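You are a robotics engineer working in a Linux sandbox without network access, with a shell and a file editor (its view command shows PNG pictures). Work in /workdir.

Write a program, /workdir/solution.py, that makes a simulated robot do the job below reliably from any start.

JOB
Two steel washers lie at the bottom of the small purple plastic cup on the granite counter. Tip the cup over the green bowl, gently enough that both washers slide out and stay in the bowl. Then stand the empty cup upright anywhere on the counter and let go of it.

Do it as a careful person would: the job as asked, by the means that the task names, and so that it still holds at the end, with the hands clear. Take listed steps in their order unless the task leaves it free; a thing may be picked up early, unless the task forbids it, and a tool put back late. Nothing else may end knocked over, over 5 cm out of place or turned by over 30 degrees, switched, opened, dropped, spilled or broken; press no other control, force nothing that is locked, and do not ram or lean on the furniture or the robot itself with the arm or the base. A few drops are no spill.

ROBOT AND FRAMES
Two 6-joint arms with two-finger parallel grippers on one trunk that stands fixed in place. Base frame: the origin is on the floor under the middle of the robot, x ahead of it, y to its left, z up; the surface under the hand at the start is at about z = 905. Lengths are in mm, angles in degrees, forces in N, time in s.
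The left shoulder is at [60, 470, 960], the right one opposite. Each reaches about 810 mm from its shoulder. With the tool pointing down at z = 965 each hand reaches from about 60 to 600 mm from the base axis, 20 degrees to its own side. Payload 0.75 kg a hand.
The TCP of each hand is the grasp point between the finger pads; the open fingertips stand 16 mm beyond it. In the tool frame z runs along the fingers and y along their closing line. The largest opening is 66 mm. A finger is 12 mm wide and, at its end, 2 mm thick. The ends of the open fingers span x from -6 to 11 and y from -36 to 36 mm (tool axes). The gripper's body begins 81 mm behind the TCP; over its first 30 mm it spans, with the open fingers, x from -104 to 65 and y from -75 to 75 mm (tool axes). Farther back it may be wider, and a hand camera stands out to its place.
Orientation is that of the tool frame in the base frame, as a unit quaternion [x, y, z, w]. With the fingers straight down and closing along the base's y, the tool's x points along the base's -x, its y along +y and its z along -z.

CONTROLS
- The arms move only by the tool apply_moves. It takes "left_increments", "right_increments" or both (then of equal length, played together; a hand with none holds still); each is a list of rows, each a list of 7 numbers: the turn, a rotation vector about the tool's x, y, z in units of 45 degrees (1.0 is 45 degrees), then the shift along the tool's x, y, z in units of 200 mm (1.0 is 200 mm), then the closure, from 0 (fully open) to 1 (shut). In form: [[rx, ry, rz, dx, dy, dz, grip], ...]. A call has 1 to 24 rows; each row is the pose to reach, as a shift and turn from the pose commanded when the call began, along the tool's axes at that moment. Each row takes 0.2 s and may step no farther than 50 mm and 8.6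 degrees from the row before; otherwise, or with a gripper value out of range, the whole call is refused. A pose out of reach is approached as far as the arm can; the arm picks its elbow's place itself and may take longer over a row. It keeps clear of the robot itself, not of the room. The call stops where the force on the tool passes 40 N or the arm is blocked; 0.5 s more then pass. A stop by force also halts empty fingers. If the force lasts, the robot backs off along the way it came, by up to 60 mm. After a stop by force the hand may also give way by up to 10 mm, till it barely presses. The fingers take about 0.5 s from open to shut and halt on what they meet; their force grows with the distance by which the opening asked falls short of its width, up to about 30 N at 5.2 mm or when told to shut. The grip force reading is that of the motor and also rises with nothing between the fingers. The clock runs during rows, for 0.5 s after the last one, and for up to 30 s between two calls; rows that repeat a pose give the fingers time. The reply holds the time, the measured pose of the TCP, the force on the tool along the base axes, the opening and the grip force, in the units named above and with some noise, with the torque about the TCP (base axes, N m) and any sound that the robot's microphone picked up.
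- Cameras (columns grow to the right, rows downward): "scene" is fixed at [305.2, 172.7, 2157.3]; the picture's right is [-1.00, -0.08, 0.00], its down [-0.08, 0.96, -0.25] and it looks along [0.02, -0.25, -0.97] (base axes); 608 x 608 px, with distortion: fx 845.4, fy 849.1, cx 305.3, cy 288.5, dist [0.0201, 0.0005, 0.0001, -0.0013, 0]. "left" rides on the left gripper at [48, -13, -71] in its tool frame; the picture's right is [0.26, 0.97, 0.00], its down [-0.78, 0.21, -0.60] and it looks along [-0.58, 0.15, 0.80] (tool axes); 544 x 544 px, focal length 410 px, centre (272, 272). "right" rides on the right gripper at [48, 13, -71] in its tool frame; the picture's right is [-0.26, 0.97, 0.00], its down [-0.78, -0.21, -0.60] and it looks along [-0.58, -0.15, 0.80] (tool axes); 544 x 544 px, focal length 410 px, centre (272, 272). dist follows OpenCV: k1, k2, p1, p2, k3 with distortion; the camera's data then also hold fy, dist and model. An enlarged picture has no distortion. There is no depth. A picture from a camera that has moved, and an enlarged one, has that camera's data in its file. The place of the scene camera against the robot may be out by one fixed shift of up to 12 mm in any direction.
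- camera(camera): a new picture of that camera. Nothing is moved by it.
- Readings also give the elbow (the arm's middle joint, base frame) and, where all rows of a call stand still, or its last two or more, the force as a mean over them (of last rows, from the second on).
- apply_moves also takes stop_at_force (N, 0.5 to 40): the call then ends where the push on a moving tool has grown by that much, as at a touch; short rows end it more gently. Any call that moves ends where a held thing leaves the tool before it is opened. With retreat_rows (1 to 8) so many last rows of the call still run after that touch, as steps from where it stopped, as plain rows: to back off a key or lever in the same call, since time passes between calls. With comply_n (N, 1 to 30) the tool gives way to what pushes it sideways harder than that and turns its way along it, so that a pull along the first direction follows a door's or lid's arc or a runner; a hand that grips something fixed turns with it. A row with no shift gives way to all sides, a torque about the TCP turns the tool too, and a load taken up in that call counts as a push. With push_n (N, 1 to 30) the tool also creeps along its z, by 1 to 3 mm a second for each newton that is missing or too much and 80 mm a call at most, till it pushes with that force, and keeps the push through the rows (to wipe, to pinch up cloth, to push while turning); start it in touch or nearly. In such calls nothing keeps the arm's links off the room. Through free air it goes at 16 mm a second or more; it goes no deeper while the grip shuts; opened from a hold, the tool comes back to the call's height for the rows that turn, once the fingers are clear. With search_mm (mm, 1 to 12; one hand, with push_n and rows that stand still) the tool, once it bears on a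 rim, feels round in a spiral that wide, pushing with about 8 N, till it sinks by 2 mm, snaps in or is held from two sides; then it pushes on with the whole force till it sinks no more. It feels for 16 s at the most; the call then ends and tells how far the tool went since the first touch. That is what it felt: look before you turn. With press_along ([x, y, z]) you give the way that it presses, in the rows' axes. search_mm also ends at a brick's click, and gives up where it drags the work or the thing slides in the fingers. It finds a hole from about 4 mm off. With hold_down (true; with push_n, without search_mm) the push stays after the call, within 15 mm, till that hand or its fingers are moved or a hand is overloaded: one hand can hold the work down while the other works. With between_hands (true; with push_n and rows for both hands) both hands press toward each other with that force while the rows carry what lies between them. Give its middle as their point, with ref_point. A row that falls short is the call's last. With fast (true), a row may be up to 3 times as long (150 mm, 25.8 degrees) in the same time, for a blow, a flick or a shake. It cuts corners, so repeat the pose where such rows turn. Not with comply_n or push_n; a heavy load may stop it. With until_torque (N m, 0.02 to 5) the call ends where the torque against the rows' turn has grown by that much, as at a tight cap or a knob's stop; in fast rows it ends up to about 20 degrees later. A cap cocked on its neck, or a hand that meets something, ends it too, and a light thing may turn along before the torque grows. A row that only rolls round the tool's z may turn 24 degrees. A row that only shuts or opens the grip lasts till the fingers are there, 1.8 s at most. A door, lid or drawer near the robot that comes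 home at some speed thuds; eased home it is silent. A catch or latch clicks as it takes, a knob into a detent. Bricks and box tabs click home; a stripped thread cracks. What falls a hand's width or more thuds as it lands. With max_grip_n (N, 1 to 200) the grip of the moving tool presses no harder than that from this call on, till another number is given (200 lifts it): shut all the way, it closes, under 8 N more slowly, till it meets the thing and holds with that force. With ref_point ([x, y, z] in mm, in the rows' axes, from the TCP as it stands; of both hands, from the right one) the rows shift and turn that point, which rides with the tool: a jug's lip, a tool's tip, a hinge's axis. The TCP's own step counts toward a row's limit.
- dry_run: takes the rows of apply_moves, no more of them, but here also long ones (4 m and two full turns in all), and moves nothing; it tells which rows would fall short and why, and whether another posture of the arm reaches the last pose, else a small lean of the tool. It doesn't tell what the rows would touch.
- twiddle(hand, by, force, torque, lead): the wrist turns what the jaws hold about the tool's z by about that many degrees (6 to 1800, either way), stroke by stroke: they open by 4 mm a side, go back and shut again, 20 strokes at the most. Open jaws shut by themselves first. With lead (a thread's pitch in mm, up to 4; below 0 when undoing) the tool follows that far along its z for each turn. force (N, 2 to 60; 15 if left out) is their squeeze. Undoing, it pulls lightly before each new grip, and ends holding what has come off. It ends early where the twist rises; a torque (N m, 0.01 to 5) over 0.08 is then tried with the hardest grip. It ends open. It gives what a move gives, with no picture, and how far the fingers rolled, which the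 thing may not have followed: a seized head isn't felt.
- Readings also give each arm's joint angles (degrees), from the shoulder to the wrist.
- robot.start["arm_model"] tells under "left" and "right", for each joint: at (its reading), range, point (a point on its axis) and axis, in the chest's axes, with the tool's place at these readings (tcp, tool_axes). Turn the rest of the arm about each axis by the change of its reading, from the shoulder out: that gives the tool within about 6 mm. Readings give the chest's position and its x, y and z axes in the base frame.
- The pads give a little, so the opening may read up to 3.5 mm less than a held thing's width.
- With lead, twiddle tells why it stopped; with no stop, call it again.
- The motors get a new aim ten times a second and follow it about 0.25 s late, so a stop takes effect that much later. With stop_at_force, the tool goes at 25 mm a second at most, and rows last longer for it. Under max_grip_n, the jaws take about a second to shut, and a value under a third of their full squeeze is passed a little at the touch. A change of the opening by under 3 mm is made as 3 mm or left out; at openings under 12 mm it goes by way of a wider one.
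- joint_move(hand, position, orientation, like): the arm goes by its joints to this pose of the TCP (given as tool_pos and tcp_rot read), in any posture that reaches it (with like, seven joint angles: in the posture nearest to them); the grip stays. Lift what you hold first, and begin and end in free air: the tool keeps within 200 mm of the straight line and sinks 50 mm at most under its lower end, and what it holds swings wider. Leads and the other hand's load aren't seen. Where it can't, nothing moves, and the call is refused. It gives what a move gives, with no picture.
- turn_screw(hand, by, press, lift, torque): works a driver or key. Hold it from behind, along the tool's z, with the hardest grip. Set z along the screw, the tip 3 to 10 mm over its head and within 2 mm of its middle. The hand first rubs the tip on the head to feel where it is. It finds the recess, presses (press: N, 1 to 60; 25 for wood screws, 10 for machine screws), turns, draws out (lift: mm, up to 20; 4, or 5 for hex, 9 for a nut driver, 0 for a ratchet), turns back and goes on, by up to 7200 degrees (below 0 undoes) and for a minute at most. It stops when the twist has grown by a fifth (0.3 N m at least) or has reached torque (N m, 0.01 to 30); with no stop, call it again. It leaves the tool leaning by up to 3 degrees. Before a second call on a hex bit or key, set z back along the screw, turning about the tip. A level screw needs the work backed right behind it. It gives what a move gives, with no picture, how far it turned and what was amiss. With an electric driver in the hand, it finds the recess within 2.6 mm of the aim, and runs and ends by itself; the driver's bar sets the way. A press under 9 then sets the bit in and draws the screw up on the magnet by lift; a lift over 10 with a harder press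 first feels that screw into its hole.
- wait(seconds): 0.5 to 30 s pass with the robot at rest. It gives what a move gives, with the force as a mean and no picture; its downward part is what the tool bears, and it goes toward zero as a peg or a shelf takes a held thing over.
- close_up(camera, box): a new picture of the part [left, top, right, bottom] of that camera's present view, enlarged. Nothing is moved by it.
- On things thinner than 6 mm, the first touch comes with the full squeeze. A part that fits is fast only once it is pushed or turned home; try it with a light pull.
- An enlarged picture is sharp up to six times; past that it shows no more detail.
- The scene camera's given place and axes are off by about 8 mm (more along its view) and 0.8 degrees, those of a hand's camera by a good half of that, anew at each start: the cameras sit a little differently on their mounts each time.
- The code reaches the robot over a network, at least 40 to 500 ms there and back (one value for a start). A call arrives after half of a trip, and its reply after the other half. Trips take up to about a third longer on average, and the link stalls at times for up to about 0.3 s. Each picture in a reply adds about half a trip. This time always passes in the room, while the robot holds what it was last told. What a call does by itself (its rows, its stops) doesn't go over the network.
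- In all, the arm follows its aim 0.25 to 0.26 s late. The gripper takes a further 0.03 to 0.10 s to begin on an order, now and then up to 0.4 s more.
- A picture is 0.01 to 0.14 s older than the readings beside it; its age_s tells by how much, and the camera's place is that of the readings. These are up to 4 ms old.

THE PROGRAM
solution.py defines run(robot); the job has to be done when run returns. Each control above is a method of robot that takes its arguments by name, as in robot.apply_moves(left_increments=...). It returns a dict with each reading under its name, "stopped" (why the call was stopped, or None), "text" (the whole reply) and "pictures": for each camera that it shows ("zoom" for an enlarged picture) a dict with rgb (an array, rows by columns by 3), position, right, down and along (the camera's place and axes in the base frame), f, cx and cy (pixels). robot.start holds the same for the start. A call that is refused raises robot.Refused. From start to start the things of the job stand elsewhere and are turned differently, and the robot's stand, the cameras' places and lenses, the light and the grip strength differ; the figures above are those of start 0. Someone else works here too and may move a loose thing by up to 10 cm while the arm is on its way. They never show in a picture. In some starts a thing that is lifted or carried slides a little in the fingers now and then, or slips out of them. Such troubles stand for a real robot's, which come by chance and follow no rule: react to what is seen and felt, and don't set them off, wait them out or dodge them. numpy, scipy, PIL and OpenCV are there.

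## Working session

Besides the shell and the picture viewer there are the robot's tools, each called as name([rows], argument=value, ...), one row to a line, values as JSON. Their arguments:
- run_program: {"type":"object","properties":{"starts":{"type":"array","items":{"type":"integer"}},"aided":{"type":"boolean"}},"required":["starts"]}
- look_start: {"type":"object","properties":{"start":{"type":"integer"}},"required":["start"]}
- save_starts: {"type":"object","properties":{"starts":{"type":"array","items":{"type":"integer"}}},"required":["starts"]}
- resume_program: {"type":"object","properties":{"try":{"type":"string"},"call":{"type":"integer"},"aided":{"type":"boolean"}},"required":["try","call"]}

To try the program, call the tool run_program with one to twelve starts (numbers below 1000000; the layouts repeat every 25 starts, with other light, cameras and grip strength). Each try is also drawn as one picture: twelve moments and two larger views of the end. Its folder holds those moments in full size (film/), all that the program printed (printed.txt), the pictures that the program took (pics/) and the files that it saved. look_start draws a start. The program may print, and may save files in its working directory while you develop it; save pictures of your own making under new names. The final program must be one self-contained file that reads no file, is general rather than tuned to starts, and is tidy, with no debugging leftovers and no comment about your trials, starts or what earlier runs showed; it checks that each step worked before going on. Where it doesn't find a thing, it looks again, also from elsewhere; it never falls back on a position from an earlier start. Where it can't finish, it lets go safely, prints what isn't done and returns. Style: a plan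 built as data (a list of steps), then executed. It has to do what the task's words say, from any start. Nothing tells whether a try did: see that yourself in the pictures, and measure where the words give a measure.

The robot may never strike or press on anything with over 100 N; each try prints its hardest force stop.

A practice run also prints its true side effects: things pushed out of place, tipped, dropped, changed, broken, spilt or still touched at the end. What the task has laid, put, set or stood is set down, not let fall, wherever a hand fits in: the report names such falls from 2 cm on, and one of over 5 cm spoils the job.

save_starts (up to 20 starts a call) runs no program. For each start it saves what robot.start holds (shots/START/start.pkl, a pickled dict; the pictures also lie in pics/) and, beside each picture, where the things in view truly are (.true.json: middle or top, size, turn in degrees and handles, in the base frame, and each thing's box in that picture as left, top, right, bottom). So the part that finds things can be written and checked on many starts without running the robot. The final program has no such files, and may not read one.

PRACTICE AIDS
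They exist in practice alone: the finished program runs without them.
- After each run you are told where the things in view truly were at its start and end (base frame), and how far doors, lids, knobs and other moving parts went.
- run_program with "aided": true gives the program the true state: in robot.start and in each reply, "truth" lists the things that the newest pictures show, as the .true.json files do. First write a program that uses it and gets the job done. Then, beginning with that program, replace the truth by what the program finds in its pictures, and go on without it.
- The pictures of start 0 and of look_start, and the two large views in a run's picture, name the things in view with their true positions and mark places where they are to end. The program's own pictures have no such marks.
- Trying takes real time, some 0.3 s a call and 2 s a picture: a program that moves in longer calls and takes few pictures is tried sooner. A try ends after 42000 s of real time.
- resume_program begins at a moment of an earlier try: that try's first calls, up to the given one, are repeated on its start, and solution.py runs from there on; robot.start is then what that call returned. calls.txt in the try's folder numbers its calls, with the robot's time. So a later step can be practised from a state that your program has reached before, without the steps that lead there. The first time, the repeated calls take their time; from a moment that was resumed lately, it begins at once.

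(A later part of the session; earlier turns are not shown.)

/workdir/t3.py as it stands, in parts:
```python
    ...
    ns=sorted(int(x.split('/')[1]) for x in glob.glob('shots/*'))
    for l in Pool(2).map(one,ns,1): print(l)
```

View /workdir/pics/a.png

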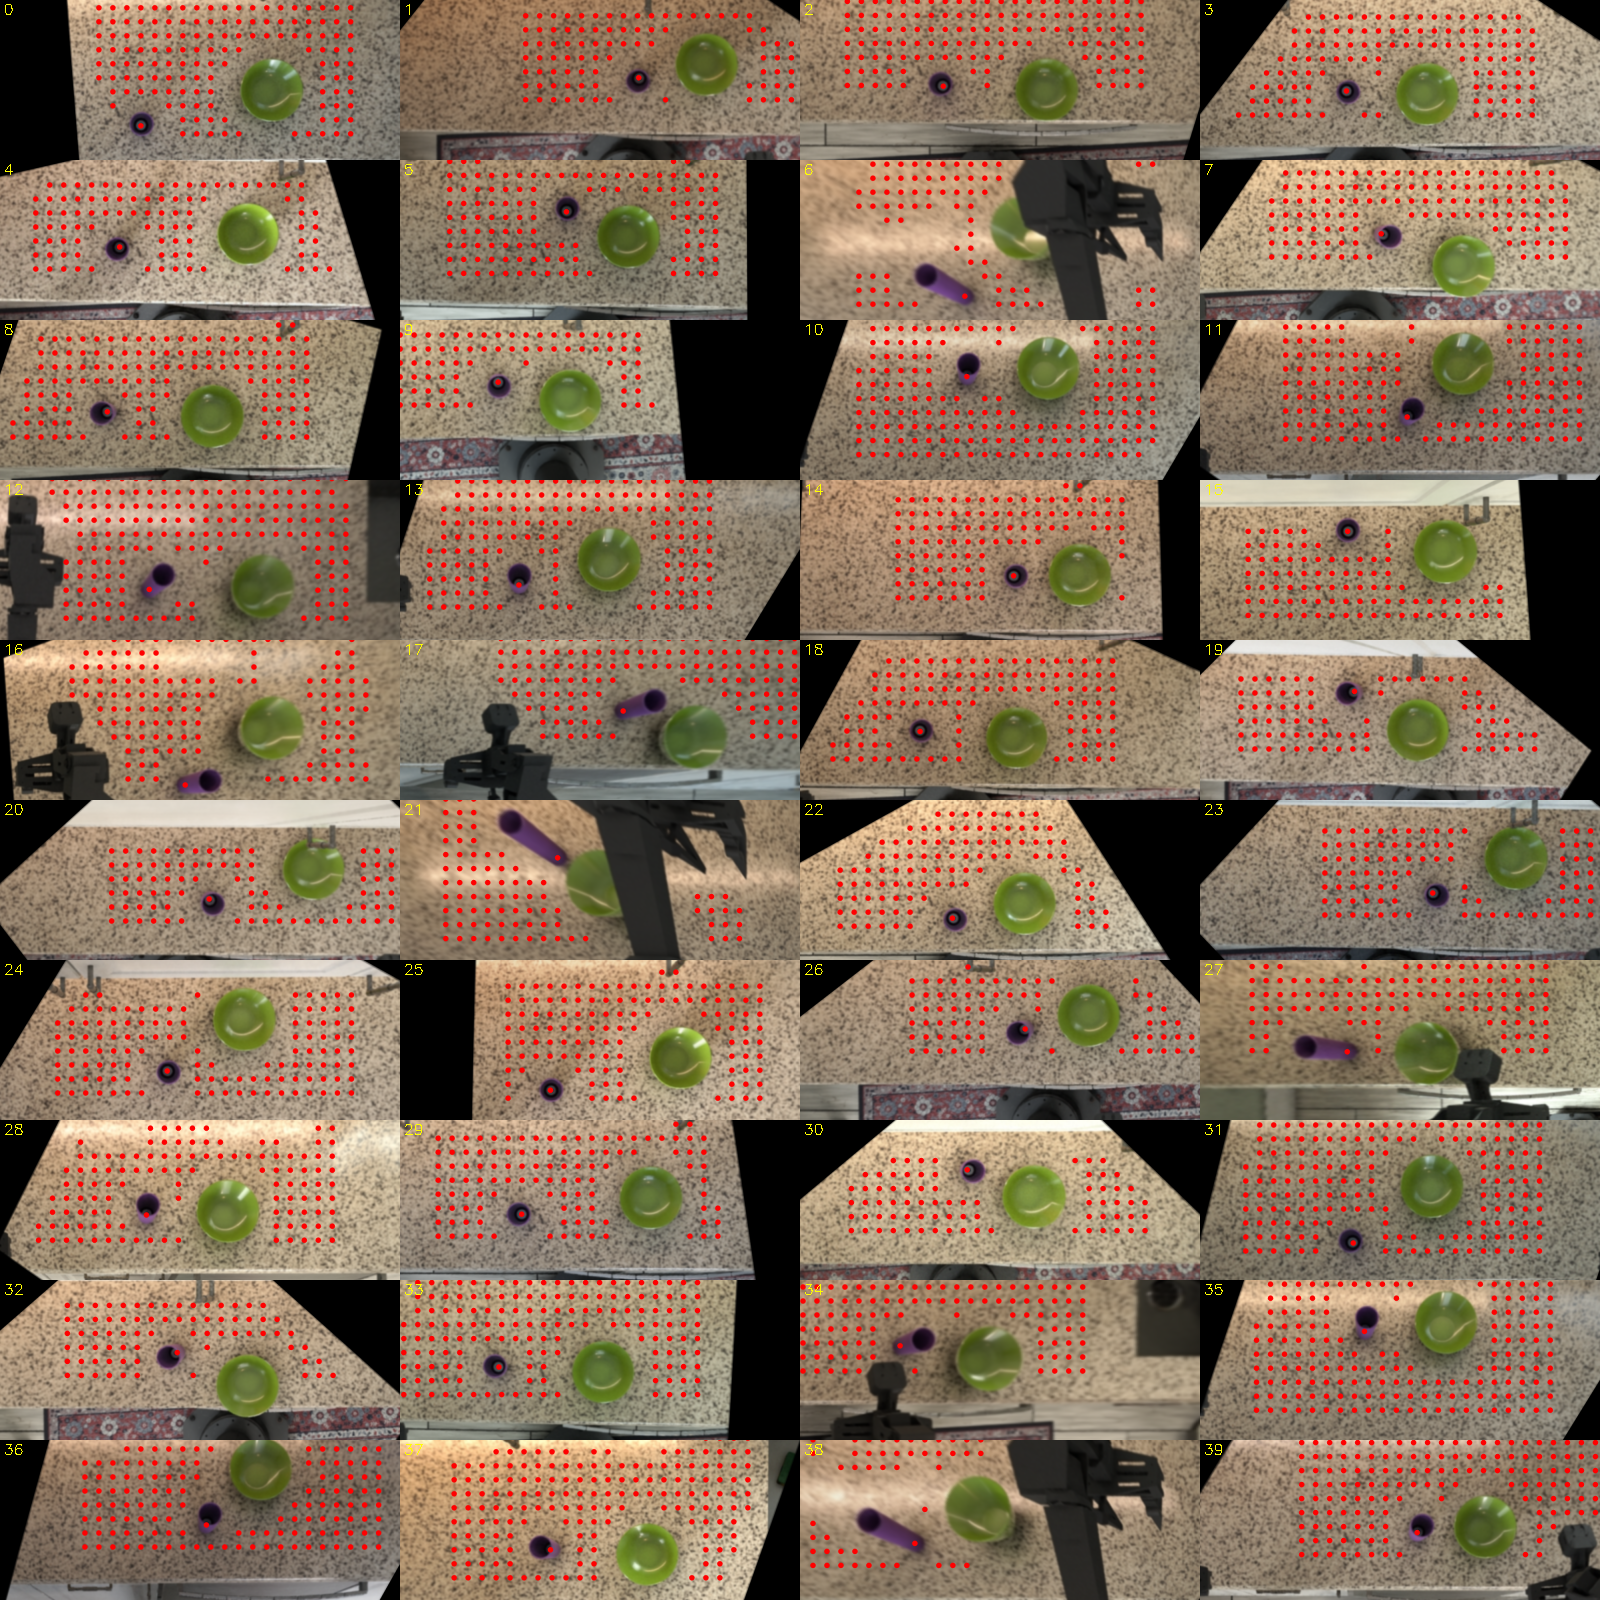

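save_starts(starts=[1004,1029,1054,1079,1010,1035,1060,1085,1015,1040,1065,1090,1002,1027,1052,1017,1042,1067,1005,1030])

```text
shots/1004: start.pkl, pics/000_scene.true.json, pics/000_right.true.json, pics/000_left.true.json
shots/1029: start.pkl, pics/000_scene.true.json, pics/000_right.true.json, pics/000_left.true.json
shots/1054: start.pkl, pics/000_scene.true.json, pics/000_right.true.json, pics/000_left.true.json
shots/1079: start.pkl, pics/000_scene.true.json, pics/000_right.true.json, pics/000_left.true.json
shots/1010: start.pkl, pics/000_scene.true.json, pics/000_right.true.json, pics/000_left.true.json
shots/1035: start.pkl, pics/000_scene.true.json, pics/000_right.true.json, pics/000_left.true.json
shots/1060: start.pkl, pics/000_scene.true.json, pics/000_right.true.json, pics/000_left.true.json
shots/1085: start.pkl, pics/000_scene.true.json, pics/000_right.true.json, pics/000_left.true.json
shots/1015: start.pkl, pics/000_scene.true.json, pics/000_right.true.json, pics/000_left.true.json
shots/1040: start.pkl, pics/000_scene.true.json, pics/000_right.true.json, pics/000_left.true.json
shots/1065: start.pkl, pics/000_scene.true.json, pics/000_right.true.json, pics/000_left.true.json
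shots/1090: start.pkl, pics/000_scene.true.json, pics/000_right.true.json, pics/000_left.true.json
shots/1002: start.pkl, pics/000_scene.true.json, pics/000_right.true.json, pics/000_left.true.json
shots/1027: start.pkl, pics/000_scene.true.json, pics/000_right.true.json, pics/000_left.true.json
shots/1052: start.pkl, pics/000_scene.true.json, pics/000_right.true.json, pics/000_left.true.json
shots/1017: start.pkl, pics/000_scene.true.json, pics/000_right.true.json, pics/000_left.true.json
shots/1042: start.pkl, pics/000_scene.true.json, pics/000_right.true.json, pics/000_left.true.json
shots/1067: start.pkl, pics/000_scene.true.json, pics/000_right.true.json, pics/000_left.true.json
shots/1005: start.pkl, pics/000_scene.true.json, pics/000_right.true.json, pics/000_left.true.json
shots/1030: start.pkl, pics/000_scene.true.json, pics/000_right.true.json, pics/000_left.true.json
```

run_program(starts=[27,32,106,107,108,109,110,111,112,113,114,115], aided=true)

```text
start 27: the program ran to its end; ended at 148 s after 96 calls; force stops 0; side effects: none; picture: runs/011_start27/film.png
truly, at the start (base frame, mm): toy cup middle [450.0, 140.0, 957.0], turned -90.0 degrees; cereal bowl middle [438.0, -112.0, 944.0], turned -132.0 degrees; granite counter top [580.0, 0.0, 914.0], turned -90.0 degrees; dishwasher start button middle [376.0, -325.0, 835.0], slid to -0.0 (shut 0.0, open 3.0)
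truly, at the end (base frame, mm): toy cup middle [454.0, 62.0, 957.0], turned -103.0 degrees; cereal bowl middle [438.0, -112.0, 944.0], turned -132.0 degrees; washer middle [430.0, -100.0, 931.0], turned -176.0 degrees; washer middle [420.0, -124.0, 931.0], turned 111.0 degrees; granite counter top [580.0, 0.0, 914.0], turned -90.0 degrees; dishwasher start button middle [376.0, -325.0, 835.0], slid to -0.0 (shut 0.0, open 3.0)
truly, parts that move: dishwasher start button slides from 0 (shut) to 3 (open) mm: -0 at the start, -0 to -0 on the way, -0 at the end; narrow cabinet drawer slides from 0 (shut) to 400 (open) mm: 0 at the start, 0 to 0 on the way, 0 at the end
Done: both washers are in the bowl and the empty cup stands on the counter.

start 32: the program ran to its end; ended at 97 s after 69 calls; force stops 0; side effects: none; picture: runs/011_start32/film.png
truly, at the start (base frame, mm): toy cup middle [500.0, 52.0, 957.0], turned -90.0 degrees; cereal bowl middle [427.0, -131.0, 944.0], turned -87.0 degrees; washer middle [500.0, 52.0, 921.0], turned -90.0 degrees; granite counter top [580.0, -50.0, 914.0], turned -90.0 degrees; dishwasher start button middle [376.0, -375.0, 835.0], slid to -0.0 (shut 0.0, open 3.0)
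truly, at the end (base frame, mm): toy cup middle [505.0, 45.0, 957.0], turned -91.0 degrees; cereal bowl middle [427.0, -131.0, 944.0], turned -87.0 degrees; washer middle [412.0, -137.0, 933.0], turned 112.0 degrees; washer middle [408.0, -133.0, 931.0], turned 120.0 degrees; granite counter top [580.0, -50.0, 914.0], turned -90.0 degrees; dishwasher start button middle [376.0, -375.0, 835.0], slid to -0.0 (shut 0.0, open 3.0)
truly, parts that move: dishwasher start button slides from 0 (shut) to 3 (open) mm: -0 at the start, -0 to -0 on the way, -0 at the end; narrow cabinet drawer slides from 0 (shut) to 400 (open) mm: 0 at the start, 0 to 0 on the way, 0 at the end
Done: both washers are in the bowl and the empty cup stands on the counter.

start 106: the program ran to its end; ended at 109 s after 66 calls; force stops 0; side effects: none; picture: runs/011_start106/film.png
truly, at the start (base frame, mm): toy cup middle [361.0, 90.0, 957.0], turned -90.0 degrees; cereal bowl middle [490.0, -104.0, 944.0], turned -110.0 degrees; washer middle [361.0, 90.0, 921.0], turned -90.0 degrees; granite counter top [480.0, -50.0, 914.0], turned -90.0 degrees
truly, at the end (base frame, mm): toy cup middle [364.0, 88.0, 957.0], turned -84.0 degrees; cereal bowl middle [490.0, -104.0, 944.0], turned -111.0 degrees; washer middle [489.0, -129.0, 932.0], turned 114.0 degrees; washer middle [479.0, -117.0, 931.0], turned 117.0 degrees; granite counter top [480.0, -50.0, 914.0], turned -90.0 degrees
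Done: both washers are in the bowl and the empty cup stands on the counter.

start 107: the program ran to its end; ended at 117 s after 67 calls; force stops 0; side effects: none; picture: runs/011_start107/film.png
truly, at the start (base frame, mm): toy cup middle [500.0, 52.0, 957.0], turned -90.0 degrees; cereal bowl middle [427.0, -131.0, 944.0], turned -87.0 degrees; washer middle [500.0, 52.0, 921.0], turned -90.0 degrees; granite counter top [580.0, -50.0, 914.0], turned -90.0 degrees; dishwasher start button middle [376.0, -375.0, 835.0], slid to -0.0 (shut 0.0, open 3.0)
truly, at the end (base frame, mm): toy cup middle [502.0, 51.0, 957.0], turned -93.0 degrees; cereal bowl middle [427.0, -131.0, 944.0], turned -87.0 degrees; washer middle [417.0, -124.0, 931.0], turned 152.0 degrees; washer middle [444.0, -139.0, 931.0], turned -35.0 degrees; granite counter top [580.0, -50.0, 914.0], turned -90.0 degrees; dishwasher start button middle [376.0, -375.0, 835.0], slid to -0.0 (shut 0.0, open 3.0)
truly, parts that move: dishwasher start button slides from 0 (shut) to 3 (open) mm: -0 at the start, -0 to -0 on the way, -0 at the end; narrow cabinet drawer slides from 0 (shut) to 400 (open) mm: 0 at the start, 0 to 0 on the way, 0 at the end
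Done: both washers are in the bowl and the empty cup stands on the counter.

start 108: the program ran to its end; ended at 90 s after 64 calls; force stops 0; side effects: none; picture: runs/011_start108/film.png
truly, at the start (base frame, mm): toy cup middle [450.0, 259.0, 957.0], turned -90.0 degrees; cereal bowl middle [441.0, -1.0, 944.0], turned -102.0 degrees; washer middle [450.0, 259.0, 921.0], turned -90.0 degrees; granite counter top [530.0, -50.0, 914.0], turned -90.0 degrees
truly, at the end (base frame, mm): toy cup middle [453.0, 259.0, 957.0], turned -105.0 degrees; cereal bowl middle [441.0, -1.0, 944.0], turned -102.0 degrees; washer middle [454.0, -19.0, 931.0], turned -43.0 degrees; washer middle [430.0, -4.0, 931.0], turned 16.0 degrees; granite counter top [530.0, -50.0, 914.0], turned -90.0 degrees
truly, parts that move: narrow cabinet drawer slides from 0 (shut) to 400 (open) mm: 0 at the start, 0 to 0 on the way, 0 at the end
Done: both washers are in the bowl and the empty cup stands on the counter.

start 109: the program ran to its end; ended at 79 s after 67 calls; force stops 0; side effects: none; picture: runs/011_start109/film.png
truly, at the start (base frame, mm): toy cup middle [500.0, 248.0, 957.0], turned -90.0 degrees; cereal bowl middle [459.0, 76.0, 944.0], turned -13.0 degrees; washer middle [500.0, 248.0, 921.0], turned -90.0 degrees; granite counter top [580.0, 200.0, 914.0], turned -90.0 degrees; sink tip-out front middle [401.0, -683.0, 790.0], turned to -0.0 degrees (shut 0.0, open 38.0)
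truly, at the end (base frame, mm): toy cup middle [502.0, 251.0, 957.0], turned -73.0 degrees; cereal bowl middle [459.0, 76.0, 944.0], turned -13.0 degrees; washer middle [446.0, 100.0, 933.0], turned -64.0 degrees; washer middle [454.0, 100.0, 931.0], turned -28.0 degrees; granite counter top [580.0, 200.0, 914.0], turned -90.0 degrees; sink tip-out front middle [401.0, -683.0, 790.0], turned to -0.0 degrees (shut 0.0, open 38.0)
truly, parts that move: sink tip-out front turns from 0 (shut) to 38 (open) degrees: -0 at the start, -0 to -0 on the way, -0 at the end
Done: both washers are in the bowl and the empty cup stands on the counter.

start 110: the program ran to its end; ended at 139 s after 101 calls; force stops 0; side effects: none; picture: runs/011_start110/film.png
truly, at the start (base frame, mm): toy cup middle [544.0, 90.0, 957.0], turned -90.0 degrees; cereal bowl middle [546.0, -102.0, 944.0], turned -2.0 degrees; washer middle [544.0, 90.0, 921.0], turned -90.0 degrees; granite counter top [480.0, -50.0, 914.0], turned -90.0 degrees; toaster cancel button middle [516.0, 749.0, 961.0], slid to -0.0 (shut 0.0, open 3.0)
truly, at the end (base frame, mm): toy cup middle [457.0, 47.0, 957.0], turned -94.0 degrees; cereal bowl middle [546.0, -102.0, 944.0], turned -2.0 degrees; washer middle [528.0, -125.0, 932.0], turned 145.0 degrees; washer middle [544.0, -113.0, 931.0], turned 137.0 degrees; granite counter top [480.0, -50.0, 914.0], turned -90.0 degrees
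truly, parts that move: toaster cancel button slides from 0 (shut) to 3 (open) mm: -0 at the start, -0 to -0 on the way, -0 at the end
Done: both washers are in the bowl and the empty cup stands on the counter.

start 111: the program ran to its end; ended at 82 s after 65 calls; force stops 0; side effects: none; picture: runs/011_start111/film.png
truly, at the start (base frame, mm): toy cup middle [450.0, -23.0, 957.0], turned -90.0 degrees; cereal bowl middle [566.0, -149.0, 944.0], turned -98.0 degrees; washer middle [450.0, -23.0, 921.0], turned -90.0 degrees; granite counter top [530.0, -100.0, 914.0], turned -90.0 degrees; toaster dial middle [560.0, 769.0, 961.0], turned to 120.0 degrees (shut 0.0, open 240.0)
truly, at the end (base frame, mm): toy cup middle [450.0, -22.0, 957.0], turned -89.0 degrees; cereal bowl middle [566.0, -149.0, 944.0], turned -97.0 degrees; washer middle [544.0, -158.0, 931.0], turned 111.0 degrees; washer middle [556.0, -169.0, 932.0], turned -165.0 degrees; granite counter top [530.0, -100.0, 914.0], turned -90.0 degrees; toaster dial middle [560.0, 769.0, 961.0], turned to 120.0 degrees (shut 0.0, open 240.0)
truly, parts that move: toaster dial turns from 0 (shut) to 240 (open) degrees: 120 at the start, 120 to 120 on the way, 120 at the end; narrow cabinet drawer slides from 0 (shut) to 400 (open) mm: 0 at the start, 0 to 0 on the way, 0 at the end; garbage disposal switch turns from -24 (shut) to 24 (open) degrees: -24 at the start, -24 to -24 on the way, -24 at the end
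Done: both washers are in the bowl and the empty cup stands on the counter.

start 112: the program ran to its end; ended at 90 s after 64 calls; force stops 0; side effects: none; picture: runs/011_start112/film.png
truly, at the start (base frame, mm): toy cup middle [400.0, 119.0, 957.0], turned -90.0 degrees; cereal bowl middle [386.0, -130.0, 944.0], turned 116.0 degrees; washer middle [400.0, 119.0, 921.0], turned -90.0 degrees; granite counter top [480.0, 100.0, 914.0], turned -90.0 degrees; narrow cabinet drawer middle [481.0, 487.0, 775.0], slid to 0.0 (shut 0.0, open 400.0)
truly, at the end (base frame, mm): toy cup middle [402.0, 120.0, 957.0], turned -108.0 degrees; cereal bowl middle [386.0, -130.0, 944.0], turned 116.0 degrees; washer middle [377.0, -127.0, 931.0], turned -62.0 degrees; washer middle [408.0, -142.0, 931.0], turned -81.0 degrees; granite counter top [480.0, 100.0, 914.0], turned -90.0 degrees
truly, parts that move: narrow cabinet drawer slides from 0 (shut) to 400 (open) mm: 0 at the start, 0 to 0 on the way, 0 at the end
Done: both washers are in the bowl and the empty cup stands on the counter.

start 113: the program ran to its end; ended at 110 s after 81 calls; force stops 0; side effects: none; picture: runs/011_start113/film.png
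truly, at the start (base frame, mm): toy cup middle [400.0, 199.0, 957.0], turned -90.0 degrees; cereal bowl middle [445.0, -13.0, 944.0], turned -25.0 degrees; washer middle [400.0, 199.0, 921.0], turned -90.0 degrees; granite counter top [480.0, 0.0, 914.0], turned -90.0 degrees; toaster cancel button middle [516.0, 799.0, 961.0], slid to -0.0 (shut 0.0, open 3.0)
truly, at the end (base frame, mm): toy cup middle [401.0, 196.0, 957.0], turned -111.0 degrees; cereal bowl middle [445.0, -13.0, 944.0], turned -25.0 degrees; washer middle [467.0, -7.0, 931.0], turned 143.0 degrees; washer middle [441.0, 2.0, 931.0], turned 130.0 degrees; granite counter top [480.0, 0.0, 914.0], turned -90.0 degrees
truly, parts that move: toaster cancel button slides from 0 (shut) to 3 (open) mm: -0 at the start, -0 to -0 on the way, -0 at the end
Done: both washers are in the bowl and the empty cup stands on the counter.

start 114: the program ran to its end; ended at 90 s after 69 calls; force stops 0; side effects: none; picture: runs/011_start114/film.png
truly, at the start (base frame, mm): toy cup middle [450.0, -31.0, 957.0], turned -90.0 degrees; cereal bowl middle [453.0, -186.0, 944.0], turned -50.0 degrees; washer middle [450.0, -31.0, 921.0], turned -90.0 degrees; granite counter top [530.0, -50.0, 914.0], turned -90.0 degrees
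truly, at the end (base frame, mm): toy cup middle [451.0, -33.0, 957.0], turned -83.0 degrees; cereal bowl middle [453.0, -186.0, 944.0], turned -50.0 degrees; washer middle [432.0, -192.0, 931.0], turned -32.0 degrees; washer middle [476.0, -185.0, 931.0], turned 9.0 degrees; granite counter top [530.0, -50.0, 914.0], turned -90.0 degrees
truly, parts that move: narrow cabinet drawer slides from 0 (shut) to 400 (open) mm: 0 at the start, 0 to 0 on the way, 0 at the end
Done: both washers are in the bowl and the empty cup stands on the counter.

start 115: the program ran to its end; ended at 94 s after 66 calls; force stops 0; side effects: none; picture: runs/011_start115/film.png
truly, at the start (base frame, mm): toy cup middle [547.0, 140.0, 957.0], turned -90.0 degrees; cereal bowl middle [496.0, -90.0, 944.0], turned -84.0 degrees; washer middle [547.0, 140.0, 921.0], turned -90.0 degrees; granite counter top [480.0, 0.0, 914.0], turned -90.0 degrees
truly, at the end (base frame, mm): toy cup middle [548.0, 141.0, 957.0], turned -92.0 degrees; cereal bowl middle [496.0, -90.0, 944.0], turned -84.0 degrees; washer middle [508.0, -114.0, 931.0], turned 93.0 degrees; washer middle [488.0, -85.0, 931.0], turned 122.0 degrees; granite counter top [480.0, 0.0, 914.0], turned -90.0 degrees
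truly, parts that move: garbage disposal switch turns from -24 (shut) to 24 (open) degrees: -24 at the start, -24 to -24 on the way, -24 at the end
Done: both washers are in the bowl and the empty cup stands on the counter.
```

```bash
cd /workdir; grep -v "^  #" runs/011_start113/out.txt | cut -c1-150 | head -70; sed -i "s/    for l in Pool/    if len(sys.argv)>1: ns=[n for n in ns if n>=int(sys.argv[1])]\n    for l in Pool/" t3.py; OMP_NUM_THREADS=1 python3 t3.py 1000 | sed 's/lookcup.*| //'
```

```text
== find the cup and the bowl
survey [397.3 210.2 914. ] [445.4  -3.2 914. ]
== choose a grip
plan 0.4 left [ 4.4 33. ] -21
== look into the bowl
mount [-4.5 -0.7 -0.7]
bowl [435.6 -22.4 975.9] [-1.6  0.7 57.3] [ -9.8 -19.2   1.9]
mount [-4.5 -0.8 -0.4]
bowl [436.6 -22.5 975.9] [-1.1  1.4 57.3] [ 0.9 -0.1  0. ]
steel 0.25
== look into the cup
mount [-4.5  1.1 -0.8]
cup [391.9 188.4 999.5] [ 0.2  1.2 57.3] [ 2.3 -1.  -1.5]
empty False
== close in on the cup
mount [-3.8  0.   0. ]
cup [392.4 185.3 997.1] [ 0.9  1.  57.3] [ 0.5 -3.1 -2.4]
cup [392.3 186.3 996.4] [ 1.6  1.  57.3] [-0.2  1.  -0.7]
cup [390.8 187.9 996.9] [ 0.6  0.7 57.3] [-1.5  1.7  0.5]
cup [390.5 189.3 997.3] [ 0.8  0.9 57.3] [-0.3  1.4  0.3]
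== pick up the cup
held [ 25.4  -0.  -12.2] [ 48.   -0.7 -31.2] centre [389.8 189.2 955. ] 1.3
held [ 25.4   0.2 -12.1] [ 48.   -0.6 -31.3] centre [392.8 189.2 976.9] 1.1
== carry the cup to the bowl
pour (0.36, -20.846827977895366) [437.7 -24.  916. ]
held [ 25.4   0.1 -12.2] [ 48.   -0.6 -31.3] centre [ 426.6  -19.6 1042.7] 2.6
under [-2.1 -0.5 -0. ]
== tip the cup
held [ 24.8  -0.1 -12.3] [ 47.8  -0.7 -31.5] centre [ 425.3  -55.8 1025.3] 60.8
held [ 24.9  -0.1 -11.6] [ 48.   -0.8 -31.3] centre [ 441.   -58.8 1010.7] 91.1
held [ 24.7  -0.2 -11.6] [ 47.6  -1.6 -31.8] centre [ 452.   -54.3 1013.7] 105.0
held [ 24.5  -0.4 -12. ] [ 48.2  -0.9 -30.9] centre [ 463.5  -32.3 1003.6] 115.3
held [ 25.2   0.1 -12. ] [ 48.   -0.4 -31.2] centre [ 424.2  -18.9 1054.8] 2.3
== set the cup down
held [ 25.6   0.1 -12.1] [ 48.1  -0.6 -31.1] centre [391.1 188.6 980.1] 2.4
held [ 37.7   0.6 -23.6] [ 51.3   3.4 -25.4] centre [384.5 189.9 951.9] 6.4
== let go of the cup
cup [390.7 182.6 998. ] [ 1.3  0.4 57.3] [ 2.3 -4.5  3.9]
== check that the cup is empty
mount [-4.5  0.  -1.5]
cup [ 392.3  185.5 1000.5] [-1.9  0.9 57.3] [1.5 2.9 2.5]
empty True
== check that the washers are in the bowl
mount [-4.1 -0.8 -0.8]
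bowl [435.2 -23.  975.7] [-1.1  1.3 57.3] [ 0.7 -0.  -0.2]
steel 2.39
== park the left arm
== park the right arm
Done: both washers are in the bowl and the empty cup stands on the counter.
1002 [440. 139.] [ 428. -112. ] | plan 4.4 left [14. 33.] -38 |  0.7
1004 [457. 196.] [ 496. -112. ] | plan 5.3 left [-90.  33.] [437.  57.] |  11.0
1005 [540.  83.] [477. -66.] | plan 4.1 left [-69.  33.] -72 |  0.5
1010 [552.  88.] [ 554. -102. ] | plan 5.8 left [-8. 33.] [462.  43.] |  5.1
1015 [550. 141.] [499. -89.] | plan 8.4 left [ 8. 33.] -40 |  3.7
1017 [504. -48.] [ 423. -175. ] | plan 5.2 right [64. 52.] 81 |  2.6
1027 [439. 151.] [429. -99.] | plan 3.0 left [15. 33.] -37 |  0.6
1029 [438. 208.] [ 480. -103. ] | plan 8.3 left [20. 33.] -42 |  3.9
1030 [535.  72.] [471. -76.] | plan 3.6 left [-10.  33.] -33 |  0.6
1035 [538.  86.] [ 540. -105. ] | plan 4.9 left [-9. 33.] [448.   6.] |  7.1
1040 [554. 155.] [500. -73.] | plan 6.2 left [ 9. 33.] -39 |  3.7
1042 [459. -59.] [ 385. -179. ] | plan 5.8 left [-83.  33.] [400.   1.] |  2.8
1052 [456. 150.] [444. -98.] | plan 4.0 left [16. 33.] -36 |  0.7
1054 [444. 211.] [ 481. -102. ] | plan 8.3 left [ 8. 33.] -42 |  3.9
1060 [531.  84.] [ 533. -105. ] | plan 4.8 left [-9. 33.] [441.  40.] |  6.9
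1065 [556. 130.] [ 507. -102. ] | plan 7.1 left [ 8. 33.] [452.  64.] |  11.6
1067 [480. -79.] [ 404. -201. ] | plan 5.4 right [63. 52.] 80 |  2.4
1079 [447. 182.] [ 483. -132. ] | plan 6.4 left [-92.  33.] [427.  75.] |  7.0
1085 [525.  84.] [ 529. -108. ] | plan 4.4 left [-10.  33.] [435.   3.] |  6.1
1090 [545. 154.] [491. -77.] | plan 5.9 left [ 9. 33.] -40 |  3.6
```

run_program(starts=[116,117,118,119,120,121,122,123,124,125,126,127])

```text
start 116: the program ran to its end; ended at 99 s after 66 calls; force stops 0; side effects: none; picture: runs/012_start116/film.png
truly, at the start (base frame, mm): toy cup middle [314.0, 40.0, 957.0], turned -90.0 degrees; cereal bowl middle [441.0, -130.0, 944.0], turned -16.0 degrees; washer middle [314.0, 40.0, 921.0], turned -90.0 degrees; granite counter top [480.0, -100.0, 914.0], turned -90.0 degrees; toaster dial middle [510.0, 769.0, 961.0], turned to 120.0 degrees (shut 0.0, open 240.0); toaster lever middle [605.0, 735.0, 1023.0], slid to -0.0 (shut 0.0, open 60.0)
truly, at the end (base frame, mm): toy cup middle [312.0, 42.0, 957.0], turned -93.0 degrees; cereal bowl middle [441.0, -130.0, 944.0], turned -16.0 degrees; washer middle [446.0, -132.0, 931.0], turned 115.0 degrees; washer middle [418.0, -148.0, 931.0], turned 94.0 degrees; granite counter top [480.0, -100.0, 914.0], turned -90.0 degrees; toaster dial middle [510.0, 769.0, 961.0], turned to 120.0 degrees (shut 0.0, open 240.0); toaster lever middle [605.0, 735.0, 1023.0], slid to -0.0 (shut 0.0, open 60.0)
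truly, parts that move: toaster dial turns from 0 (shut) to 240 (open) degrees: 120 at the start, 120 to 120 on the way, 120 at the end; toaster lever slides from 0 (shut) to 60 (open) mm: -0 at the start, -0 to -0 on the way, -0 at the end; narrow cabinet drawer slides from 0 (shut) to 400 (open) mm: 0 at the start, 0 to 0 on the way, 0 at the end
Done: both washers are in the bowl and the empty cup stands on the counter.

start 117: the program ran to its end; ended at 80 s after 62 calls; force stops 0; side effects: none; picture: runs/012_start117/film.png
truly, at the start (base frame, mm): toy cup middle [500.0, -52.0, 957.0], turned -90.0 degrees; cereal bowl middle [423.0, -176.0, 944.0], turned -97.0 degrees; washer middle [500.0, -52.0, 921.0], turned -90.0 degrees; granite counter top [580.0, -50.0, 914.0], turned -90.0 degrees
truly, at the end (base frame, mm): toy cup middle [500.0, -50.0, 957.0], turned -92.0 degrees; cereal bowl middle [423.0, -176.0, 944.0], turned -97.0 degrees; washer middle [403.0, -166.0, 933.0], turned 28.0 degrees; washer middle [412.0, -163.0, 931.0], turned -13.0 degrees; granite counter top [580.0, -50.0, 914.0], turned -90.0 degrees; dishwasher start button middle [376.0, -375.0, 835.0], slid to -0.0 (shut 0.0, open 3.0)
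truly, parts that move: narrow cabinet drawer slides from 0 (shut) to 400 (open) mm: 0 at the start, 0 to 0 on the way, 0 at the end; dishwasher start button slides from 0 (shut) to 3 (open) mm: -0 at the start, -0 to -0 on the way, -0 at the end
Done: both washers are in the bowl and the empty cup stands on the counter.

start 118: the program ran to its end; ended at 110 s after 67 calls; force stops 0; side effects: none; picture: runs/012_start118/film.png
truly, at the start (base frame, mm): toy cup middle [450.0, 185.0, 957.0], turned -90.0 degrees; cereal bowl middle [435.0, -50.0, 944.0], turned 172.0 degrees; washer middle [450.0, 185.0, 921.0], turned -90.0 degrees; granite counter top [530.0, -50.0, 914.0], turned -90.0 degrees; toaster cancel button middle [566.0, 749.0, 961.0], slid to -0.0 (shut 0.0, open 3.0)
truly, at the end (base frame, mm): toy cup middle [451.0, 183.0, 957.0], turned -101.0 degrees; cereal bowl middle [435.0, -50.0, 944.0], turned 172.0 degrees; washer middle [412.0, -30.0, 931.0], turned -31.0 degrees; washer middle [442.0, -46.0, 931.0], turned -146.0 degrees; granite counter top [530.0, -50.0, 914.0], turned -90.0 degrees
truly, parts that move: toaster cancel button slides from 0 (shut) to 3 (open) mm: -0 at the start, -0 to -0 on the way, -0 at the end; narrow cabinet drawer slides from 0 (shut) to 400 (open) mm: 0 at the start, 0 to 0 on the way, 0 at the end
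Done: both washers are in the bowl and the empty cup stands on the counter.

start 119: the program ran to its end; ended at 105 s after 63 calls; force stops 0; side effects: none; picture: runs/012_start119/film.png
truly, at the start (base frame, mm): toy cup middle [543.0, 140.0, 957.0], turned -90.0 degrees; cereal bowl middle [456.0, -27.0, 944.0], turned -86.0 degrees; washer middle [543.0, 140.0, 921.0], turned -90.0 degrees; granite counter top [530.0, 0.0, 914.0], turned -90.0 degrees
truly, at the end (base frame, mm): toy cup middle [542.0, 142.0, 957.0], turned -92.0 degrees; cereal bowl middle [456.0, -27.0, 944.0], turned -86.0 degrees; washer middle [448.0, -33.0, 932.0], turned -8.0 degrees; washer middle [439.0, -13.0, 931.0], turned 46.0 degrees; granite counter top [530.0, 0.0, 914.0], turned -90.0 degrees
truly, parts that move: narrow cabinet drawer slides from 0 (shut) to 400 (open) mm: 0 at the start, 0 to 0 on the way, 0 at the end
Done: both washers are in the bowl and the empty cup stands on the counter.

start 120: the program ran to its end; ended at 100 s after 65 calls; force stops 0; side effects: none; picture: runs/012_start120/film.png
truly, at the start (base frame, mm): toy cup middle [450.0, -24.0, 957.0], turned -90.0 degrees; cereal bowl middle [533.0, -272.0, 944.0], turned 65.0 degrees; washer middle [450.0, -24.0, 921.0], turned -90.0 degrees; granite counter top [530.0, -100.0, 914.0], turned -90.0 degrees; toaster dial middle [560.0, 769.0, 961.0], turned to 120.0 degrees (shut 0.0, open 240.0)
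truly, at the end (base frame, mm): toy cup middle [453.0, -24.0, 957.0], turned -96.0 degrees; cereal bowl middle [533.0, -272.0, 944.0], turned 65.0 degrees; washer middle [516.0, -271.0, 932.0], turned 113.0 degrees; washer middle [523.0, -249.0, 931.0], turned 105.0 degrees; granite counter top [530.0, -100.0, 914.0], turned -90.0 degrees; toaster dial middle [560.0, 769.0, 961.0], turned to 120.0 degrees (shut 0.0, open 240.0)
truly, parts that move: toaster dial turns from 0 (shut) to 240 (open) degrees: 120 at the start, 120 to 120 on the way, 120 at the end; narrow cabinet drawer slides from 0 (shut) to 400 (open) mm: 0 at the start, 0 to 0 on the way, 0 at the end
Done: both washers are in the bowl and the empty cup stands on the counter.

start 121: the program ran to its end; ended at 96 s after 67 calls; force stops 0; side effects: none; picture: runs/012_start121/film.png
truly, at the start (base frame, mm): toy cup middle [523.0, 90.0, 957.0], turned -90.0 degrees; cereal bowl middle [415.0, -71.0, 944.0], turned 19.0 degrees; washer middle [523.0, 90.0, 921.0], turned -90.0 degrees; granite counter top [480.0, -50.0, 914.0], turned -90.0 degrees
truly, at the end (base frame, mm): toy cup middle [526.0, 91.0, 957.0], turned -85.0 degrees; cereal bowl middle [415.0, -71.0, 944.0], turned 19.0 degrees; washer middle [407.0, -55.0, 931.0], turned 48.0 degrees; washer middle [391.0, -38.0, 937.0], turned 150.0 degrees; granite counter top [480.0, -50.0, 914.0], turned -90.0 degrees
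Done: both washers are in the bowl and the empty cup stands on the counter.

start 122: the program ran to its end; ended at 86 s after 65 calls; force stops 0; side effects: none; picture: runs/012_start122/film.png
truly, at the start (base frame, mm): toy cup middle [395.0, 140.0, 957.0], turned -90.0 degrees; cereal bowl middle [432.0, -29.0, 944.0], turned -103.0 degrees; washer middle [395.0, 140.0, 921.0], turned -90.0 degrees; granite counter top [530.0, 0.0, 914.0], turned -90.0 degrees
truly, at the end (base frame, mm): toy cup middle [396.0, 140.0, 957.0], turned -80.0 degrees; cereal bowl middle [432.0, -29.0, 944.0], turned -103.0 degrees; washer middle [403.0, -24.0, 931.0], turned 152.0 degrees; washer middle [449.0, -5.0, 931.0], turned 100.0 degrees; granite counter top [530.0, 0.0, 914.0], turned -90.0 degrees
truly, parts that move: narrow cabinet drawer slides from 0 (shut) to 400 (open) mm: 0 at the start, 0 to 0 on the way, 0 at the end
Done: both washers are in the bowl and the empty cup stands on the counter.

start 123: the program ran to its end; ended at 89 s after 66 calls; force stops 0; side effects: none; picture: runs/012_start123/film.png
truly, at the start (base frame, mm): toy cup middle [450.0, -71.0, 957.0], turned -90.0 degrees; cereal bowl middle [540.0, -261.0, 944.0], turned -162.0 degrees; washer middle [450.0, -71.0, 921.0], turned -90.0 degrees; granite counter top [530.0, -100.0, 914.0], turned -90.0 degrees; toaster cancel button middle [566.0, 699.0, 961.0], slid to -0.0 (shut 0.0, open 3.0)
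truly, at the end (base frame, mm): toy cup middle [451.0, -70.0, 957.0], turned -88.0 degrees; cereal bowl middle [540.0, -261.0, 944.0], turned -162.0 degrees; washer middle [538.0, -262.0, 932.0], turned 126.0 degrees; washer middle [521.0, -256.0, 931.0], turned 118.0 degrees; granite counter top [530.0, -100.0, 914.0], turned -90.0 degrees; toaster cancel button middle [566.0, 699.0, 961.0], slid to -0.0 (shut 0.0, open 3.0)
truly, parts that move: toaster cancel button slides from 0 (shut) to 3 (open) mm: -0 at the start, -0 to -0 on the way, -0 at the end; narrow cabinet drawer slides from 0 (shut) to 400 (open) mm: 0 at the start, 0 to 0 on the way, 0 at the end
Done: both washers are in the bowl and the empty cup stands on the counter.

start 124: the program ran to its end; ended at 100 s after 67 calls; force stops 0; side effects: none; picture: runs/012_start124/film.png
truly, at the start (base frame, mm): toy cup middle [400.0, 73.0, 957.0], turned -90.0 degrees; cereal bowl middle [524.0, -110.0, 944.0], turned -40.0 degrees; washer middle [400.0, 73.0, 921.0], turned -90.0 degrees; granite counter top [480.0, -200.0, 914.0], turned -90.0 degrees; toaster cancel button middle [516.0, 599.0, 961.0], slid to -0.0 (shut 0.0, open 3.0); toaster dial middle [510.0, 669.0, 961.0], turned to 120.0 degrees (shut 0.0, open 240.0); toaster lever middle [605.0, 635.0, 1023.0], slid to -0.0 (shut 0.0, open 60.0); toaster middle [645.0, 635.0, 1001.0], turned -90.0 degrees
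truly, at the end (base frame, mm): toy cup middle [400.0, 75.0, 957.0], turned -90.0 degrees; cereal bowl middle [524.0, -110.0, 944.0], turned -40.0 degrees; washer middle [498.0, -123.0, 931.0], turned 77.0 degrees; washer middle [509.0, -115.0, 933.0], turned 62.0 degrees; granite counter top [480.0, -200.0, 914.0], turned -90.0 degrees; toaster cancel button middle [516.0, 599.0, 961.0], slid to -0.0 (shut 0.0, open 3.0); toaster dial middle [510.0, 669.0, 961.0], turned to 120.0 degrees (shut 0.0, open 240.0); toaster lever middle [605.0, 635.0, 1023.0], slid to -0.0 (shut 0.0, open 60.0); toaster middle [645.0, 635.0, 1001.0], turned -90.0 degrees
truly, parts that move: toaster cancel button slides from 0 (shut) to 3 (open) mm: -0 at the start, -0 to -0 on the way, -0 at the end; toaster dial turns from 0 (shut) to 240 (open) degrees: 120 at the start, 120 to 120 on the way, 120 at the end; toaster lever slides from 0 (shut) to 60 (open) mm: -0 at the start, -0 to -0 on the way, -0 at the end
Done: both washers are in the bowl and the empty cup stands on the counter.

start 125: the program ran to its end; ended at 121 s after 73 calls; force stops 0; side effects: none; picture: runs/012_start125/film.png
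truly, at the start (base frame, mm): toy cup middle [354.0, 140.0, 957.0], turned -90.0 degrees; cereal bowl middle [432.0, -173.0, 944.0], turned 159.0 degrees; washer middle [354.0, 140.0, 921.0], turned -90.0 degrees; granite counter top [480.0, 0.0, 914.0], turned -90.0 degrees; toaster cancel button middle [516.0, 799.0, 961.0], slid to -0.0 (shut 0.0, open 3.0)
truly, at the end (base frame, mm): toy cup middle [355.0, 140.0, 957.0], turned -102.0 degrees; cereal bowl middle [432.0, -173.0, 944.0], turned 159.0 degrees; washer middle [445.0, -161.0, 933.0], turned -144.0 degrees; washer middle [448.0, -158.0, 931.0], turned 15.0 degrees; granite counter top [480.0, 0.0, 914.0], turned -90.0 degrees; toaster cancel button middle [516.0, 799.0, 961.0], slid to -0.0 (shut 0.0, open 3.0)
truly, parts that move: toaster cancel button slides from 0 (shut) to 3 (open) mm: -0 at the start, -0 to -0 on the way, -0 at the end
Done: both washers are in the bowl and the empty cup stands on the counter.

start 126: the program ran to its end; ended at 92 s after 64 calls; force stops 0; side effects: none; picture: runs/012_start126/film.png
truly, at the start (base frame, mm): toy cup middle [500.0, -74.0, 957.0], turned -90.0 degrees; cereal bowl middle [539.0, -238.0, 944.0], turned -95.0 degrees; washer middle [500.0, -74.0, 921.0], turned -90.0 degrees; granite counter top [580.0, -50.0, 914.0], turned -90.0 degrees; dishwasher start button middle [376.0, -375.0, 835.0], slid to -0.0 (shut 0.0, open 3.0)
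truly, at the end (base frame, mm): toy cup middle [502.0, -74.0, 957.0], turned -84.0 degrees; cereal bowl middle [539.0, -238.0, 944.0], turned -95.0 degrees; washer middle [529.0, -243.0, 931.0], turned 132.0 degrees; washer middle [509.0, -233.0, 931.0], turned -2.0 degrees; granite counter top [580.0, -50.0, 914.0], turned -90.0 degrees; dishwasher start button middle [376.0, -375.0, 835.0], slid to -0.0 (shut 0.0, open 3.0)
truly, parts that move: dishwasher start button slides from 0 (shut) to 3 (open) mm: -0 at the start, -0 to -0 on the way, -0 at the end; garbage disposal switch turns from -24 (shut) to 24 (open) degrees: -24 at the start, -24 to -24 on the way, -24 at the end
Done: both washers are in the bowl and the empty cup stands on the counter.

start 127: the program ran to its end; ended at 98 s after 67 calls; force stops 0; side effects: none; picture: runs/012_start127/film.png
truly, at the start (base frame, mm): toy cup middle [450.0, 140.0, 957.0], turned -90.0 degrees; cereal bowl middle [438.0, -112.0, 944.0], turned -132.0 degrees; granite counter top [580.0, 0.0, 914.0], turned -90.0 degrees; dishwasher start button middle [376.0, -325.0, 835.0], slid to -0.0 (shut 0.0, open 3.0)
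truly, at the end (base frame, mm): toy cup middle [452.0, 141.0, 957.0], turned -104.0 degrees; cereal bowl middle [438.0, -112.0, 944.0], turned -132.0 degrees; washer middle [433.0, -107.0, 931.0], turned 119.0 degrees; washer middle [453.0, -124.0, 931.0], turned 145.0 degrees; granite counter top [580.0, 0.0, 914.0], turned -90.0 degrees; dishwasher start button middle [376.0, -325.0, 835.0], slid to -0.0 (shut 0.0, open 3.0)
truly, parts that move: dishwasher start button slides from 0 (shut) to 3 (open) mm: -0 at the start, -0 to -0 on the way, -0 at the end; narrow cabinet drawer slides from 0 (shut) to 400 (open) mm: 0 at the start, 0 to 0 on the way, 0 at the end
Done: both washers are in the bowl and the empty cup stands on the counter.
```

```bash
cd /workdir; sed -n '/== set the cup down/,/== check that the cup/p' runs/011_start113/out.txt | cut -c1-130; for d in runs/009* runs/01[12]*; do echo -n "$(basename $d):$(grep -c ' n2 ' $d/out.txt) "; done; echo; sed -n '/== set the cup down/,/== check that the cup/p' runs/012_start125/out.txt | cut -c1-130;  grep -h "^steel" runs/009*/out.txt runs/01[12]*/out.txt | tr '\n' ' '
```

```text
== set the cup down
  #47 t62.9 l n19 z994.5 Fz-2.0 w49.8   t[402,199,981,2] c[445,-13,944,0] w[467,-7,931,180] w[441,2,931,180]
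held [ 25.6   0.1 -12.1] [ 48.1  -0.6 -31.1] centre [391.1 188.6 980.1] 2.4
  #49 t65.2 l n7 z975.1 Fz5.8 w49.8   t[402,199,962,1] c[445,-13,944,0] w[467,-7,931,180] w[441,2,931,180]
  #50 t66.2 l n2 z973.4 Fz6.0 w49.8   t[402,199,960,1] c[445,-13,944,0] w[467,-7,931,180] w[441,2,931,180]
  #51 t67.2 l n2 z971.3 Fz6.7 w49.8   t[402,199,958,1] c[445,-13,944,0] w[467,-7,931,180] w[441,2,931,180]
  #52 t68.2 l n2 z970.0 Fz7.4 w49.8   t[402,198,957,1] c[445,-13,944,0] w[467,-7,931,180] w[441,2,931,180]
  #53 t69.2 l n2 z969.8 Fz8.8 w49.8   t[402,198,957,1] c[445,-13,944,0] w[467,-7,931,180] w[441,2,931,180]
  #54 t70.3 l n2 z969.5 Fz10.5 w49.8   t[402,198,957,1] c[445,-13,944,0] w[467,-7,931,180] w[441,2,931,180]
  #55 t71.3 l n2 z968.2 Fz9.1 w49.7   t[402,198,957,0] c[445,-13,944,0] w[467,-7,931,180] w[441,2,931,180]
  #56 t72.8 l n2 z966.9 Fz8.9 w49.4   t[402,198,957,0] c[445,-13,944,0] w[467,-7,931,180] w[441,2,931,180]
  #57 t74.3 l n2 z965.1 Fz8.4 w49.1   t[402,198,957,0] c[445,-13,944,0] w[467,-7,931,180] w[441,2,931,180]
  #58 t75.4 l n2 z962.8 Fz12.0 w48.5   t[402,197,957,0] c[445,-13,944,0] w[467,-7,931,180] w[441,2,931,180]
  #59 t76.4 l n2 z962.1 Fz10.0 w48.4   t[402,198,957,0] c[445,-13,944,0] w[467,-7,931,180] w[441,2,931,180]
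  #60 t78.0 l n2 z960.0 Fz9.1 w48.0   t[402,198,957,0] c[445,-13,944,0] w[467,-7,931,180] w[441,2,931,180]
  #61 t79.1 l n2 z957.5 Fz8.8 w47.7   t[401,198,957,0] c[445,-13,944,0] w[467,-7,931,180] w[441,2,931,180]
  #62 t80.8 l n2 z955.1 Fz9.6 w46.9   t[401,198,957,0] c[445,-13,944,0] w[467,-7,931,180] w[441,2,931,180]
  #63 t81.8 l n2 z953.5 Fz11.4 w46.9   t[401,197,957,0] c[445,-13,944,0] w[467,-7,931,180] w[441,2,931,180]
  #64 t82.9 l n2 z952.6 Fz11.6 w46.5   t[401,197,957,0] c[445,-13,944,0] w[467,-7,931,180] w[441,2,931,180]
  #65 t84.7 l n2 z950.5 Fz11.7 w46.3   t[401,197,957,0] c[445,-13,944,0] w[467,-7,931,180] w[441,2,931,180]
  #66 t86.2 l n2 z948.9 Fz16.2 w45.9   t[401,197,957,0] c[445,-13,944,0] w[467,-7,931,180] w[441,2,931,180]
  #67 t87.4 l n2 z949.2 Fz23.3 w45.9   t[400,196,957,0] c[445,-13,944,0] w[467,-7,931,180] w[441,2,931,180]
  #68 t88.4 l n2 z950.0 Fz30.4 w45.9   t[400,195,958,1] c[445,-13,944,0] w[467,-7,931,180] w[441,2,931,180]
  #69 t89.2 l n1 z949.6 Fz14.2 w45.9   t[400,196,957,0] c[445,-13,944,0] w[467,-7,931,180] w[441,2,931,180]
held [ 37.7   0.6 -23.6] [ 51.3   3.4 -25.4] centre [384.5 189.9 951.9] 6.4
== let go of the cup
  #71 t92.3 l n5 z949.9 Fz1.45 w65.9   t[401,196,957,0] c[445,-13,944,0] w[467,-7,931,180] w[441,2,931,180]
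  #72 t96.1 l n16 z1042.6 Fz-9.7 w65.9   t[401,196,957,0] c[445,-13,944,0] w[467,-7,931,180] w[441,2,931,180]
cup [390.7 182.6 998. ] [ 1.3  0.4 57.3] [ 2.3 -4.5  3.9]
== check that the cup is empty
009_start100:3 009_start101:7 009_start102:7 009_start103:9 009_start104:12 009_start105:7 009_start17:10 009_start22:5 009_start27:4 009_start30:7 009_start32:87 009_start35:11 011_start106:6 011_start107:7 011_start108:7 011_start109:5 011_start110:9 011_start111:7 011_start112:5 011_start113:20 011_start114:7 011_start115:6 011_start27:12 011_start32:6 012_start116:7 012_start117:7 012_start118:8 012_start119:6 012_start120:8 012_start121:8 012_start122:6 012_start123:7 012_start124:6 012_start125:10 012_start126:6 012_start127:7 
== set the cup down
  #49 t77.9 r n13 z1025.2 Fz-1.6 w49.2   
  #50 t81.5 r n13 z996.7 Fz-1.5 w49.2   
held [ 24.5   0.5 -14.3] [ 48.   -0.3 -31.2] centre [352.3 138.5 982.6] 0.8
  #52 t84.3 r n7 z978.3 Fz4.6 w49.2   
  #53 t85.5 r n2 z976.7 Fz5.4 w49.2   
  #54 t86.8 r n2 z973.8 Fz5.8 w49.2   
  #55 t88.0 r n2 z972.5 Fz4.9 w49.2   
  #56 t89.3 r n2 z971.2 Fz4.9 w49.2   
  #57 t90.5 r n2 z969.5 Fz5.9 w49.2   
  #58 t91.8 r n2 z969.5 Fz6.2 w49.2   
  #59 t93.0 r n2 z969.4 Fz6.9 w49.2   
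  #60 t94.7 r n2 z968.8 Fz5.5 w49.2   
  #61 t95.8 r n1 z968.8 Fz3.6 w49.2   
held [ 25.3   0.7 -13.8] [ 48.8  -0.4 -30. ] centre [350.9 139.2 955. ] 1.3
== let go of the cup
  #63 t98.6 r n5 z968.8 Fz-2.08 w66.0   
  #64 t102.8 r n16 z1062.7 Fz-6.3 w66.0   
cup [348.5 140.9 996.6] [ 0.5  0.2 57.3] [-3.   0.8 -1. ]
== check that the cup is empty
steel 0.28 steel 1.39 steel 0.0 steel 1.46 steel 0.0 steel 1.64 steel 0.0 steel 2.09 steel 0.0 steel 1.96 steel 0.0 steel 1.79 steel 0.0 steel 2.27 steel 0.18 steel 1.95 steel 0.0 steel 1.67 steel 0.0 steel 0.19 steel 2.09 steel 0.0 steel 1.86 steel 0.0 steel 2.18 steel 0.0 steel 2.09 steel 0.0 steel 1.74 steel 0.28 steel 2.12 steel 0.03 steel 2.15 steel 0.56 steel 2.64 steel 0.25 steel 2.39 steel 0.11 steel 2.15 steel 0.03 steel 2.02 steel 0.0 steel 2.05 steel 0.0 steel 1.54 steel 0.0 steel 1.73 steel 0.0 steel 1.79 steel 0.16 steel 2.03 steel 0.0 steel 2.06 steel 0.0 steel 2.17 steel 0.0 steel 1.58 steel 0.38 steel 1.95 steel 0.32 steel 2.22 steel 0.05 steel 1.69 steel 0.0 steel 1.38 steel 0.05 steel 1.73 steel 0.0 steel 2.19 
```

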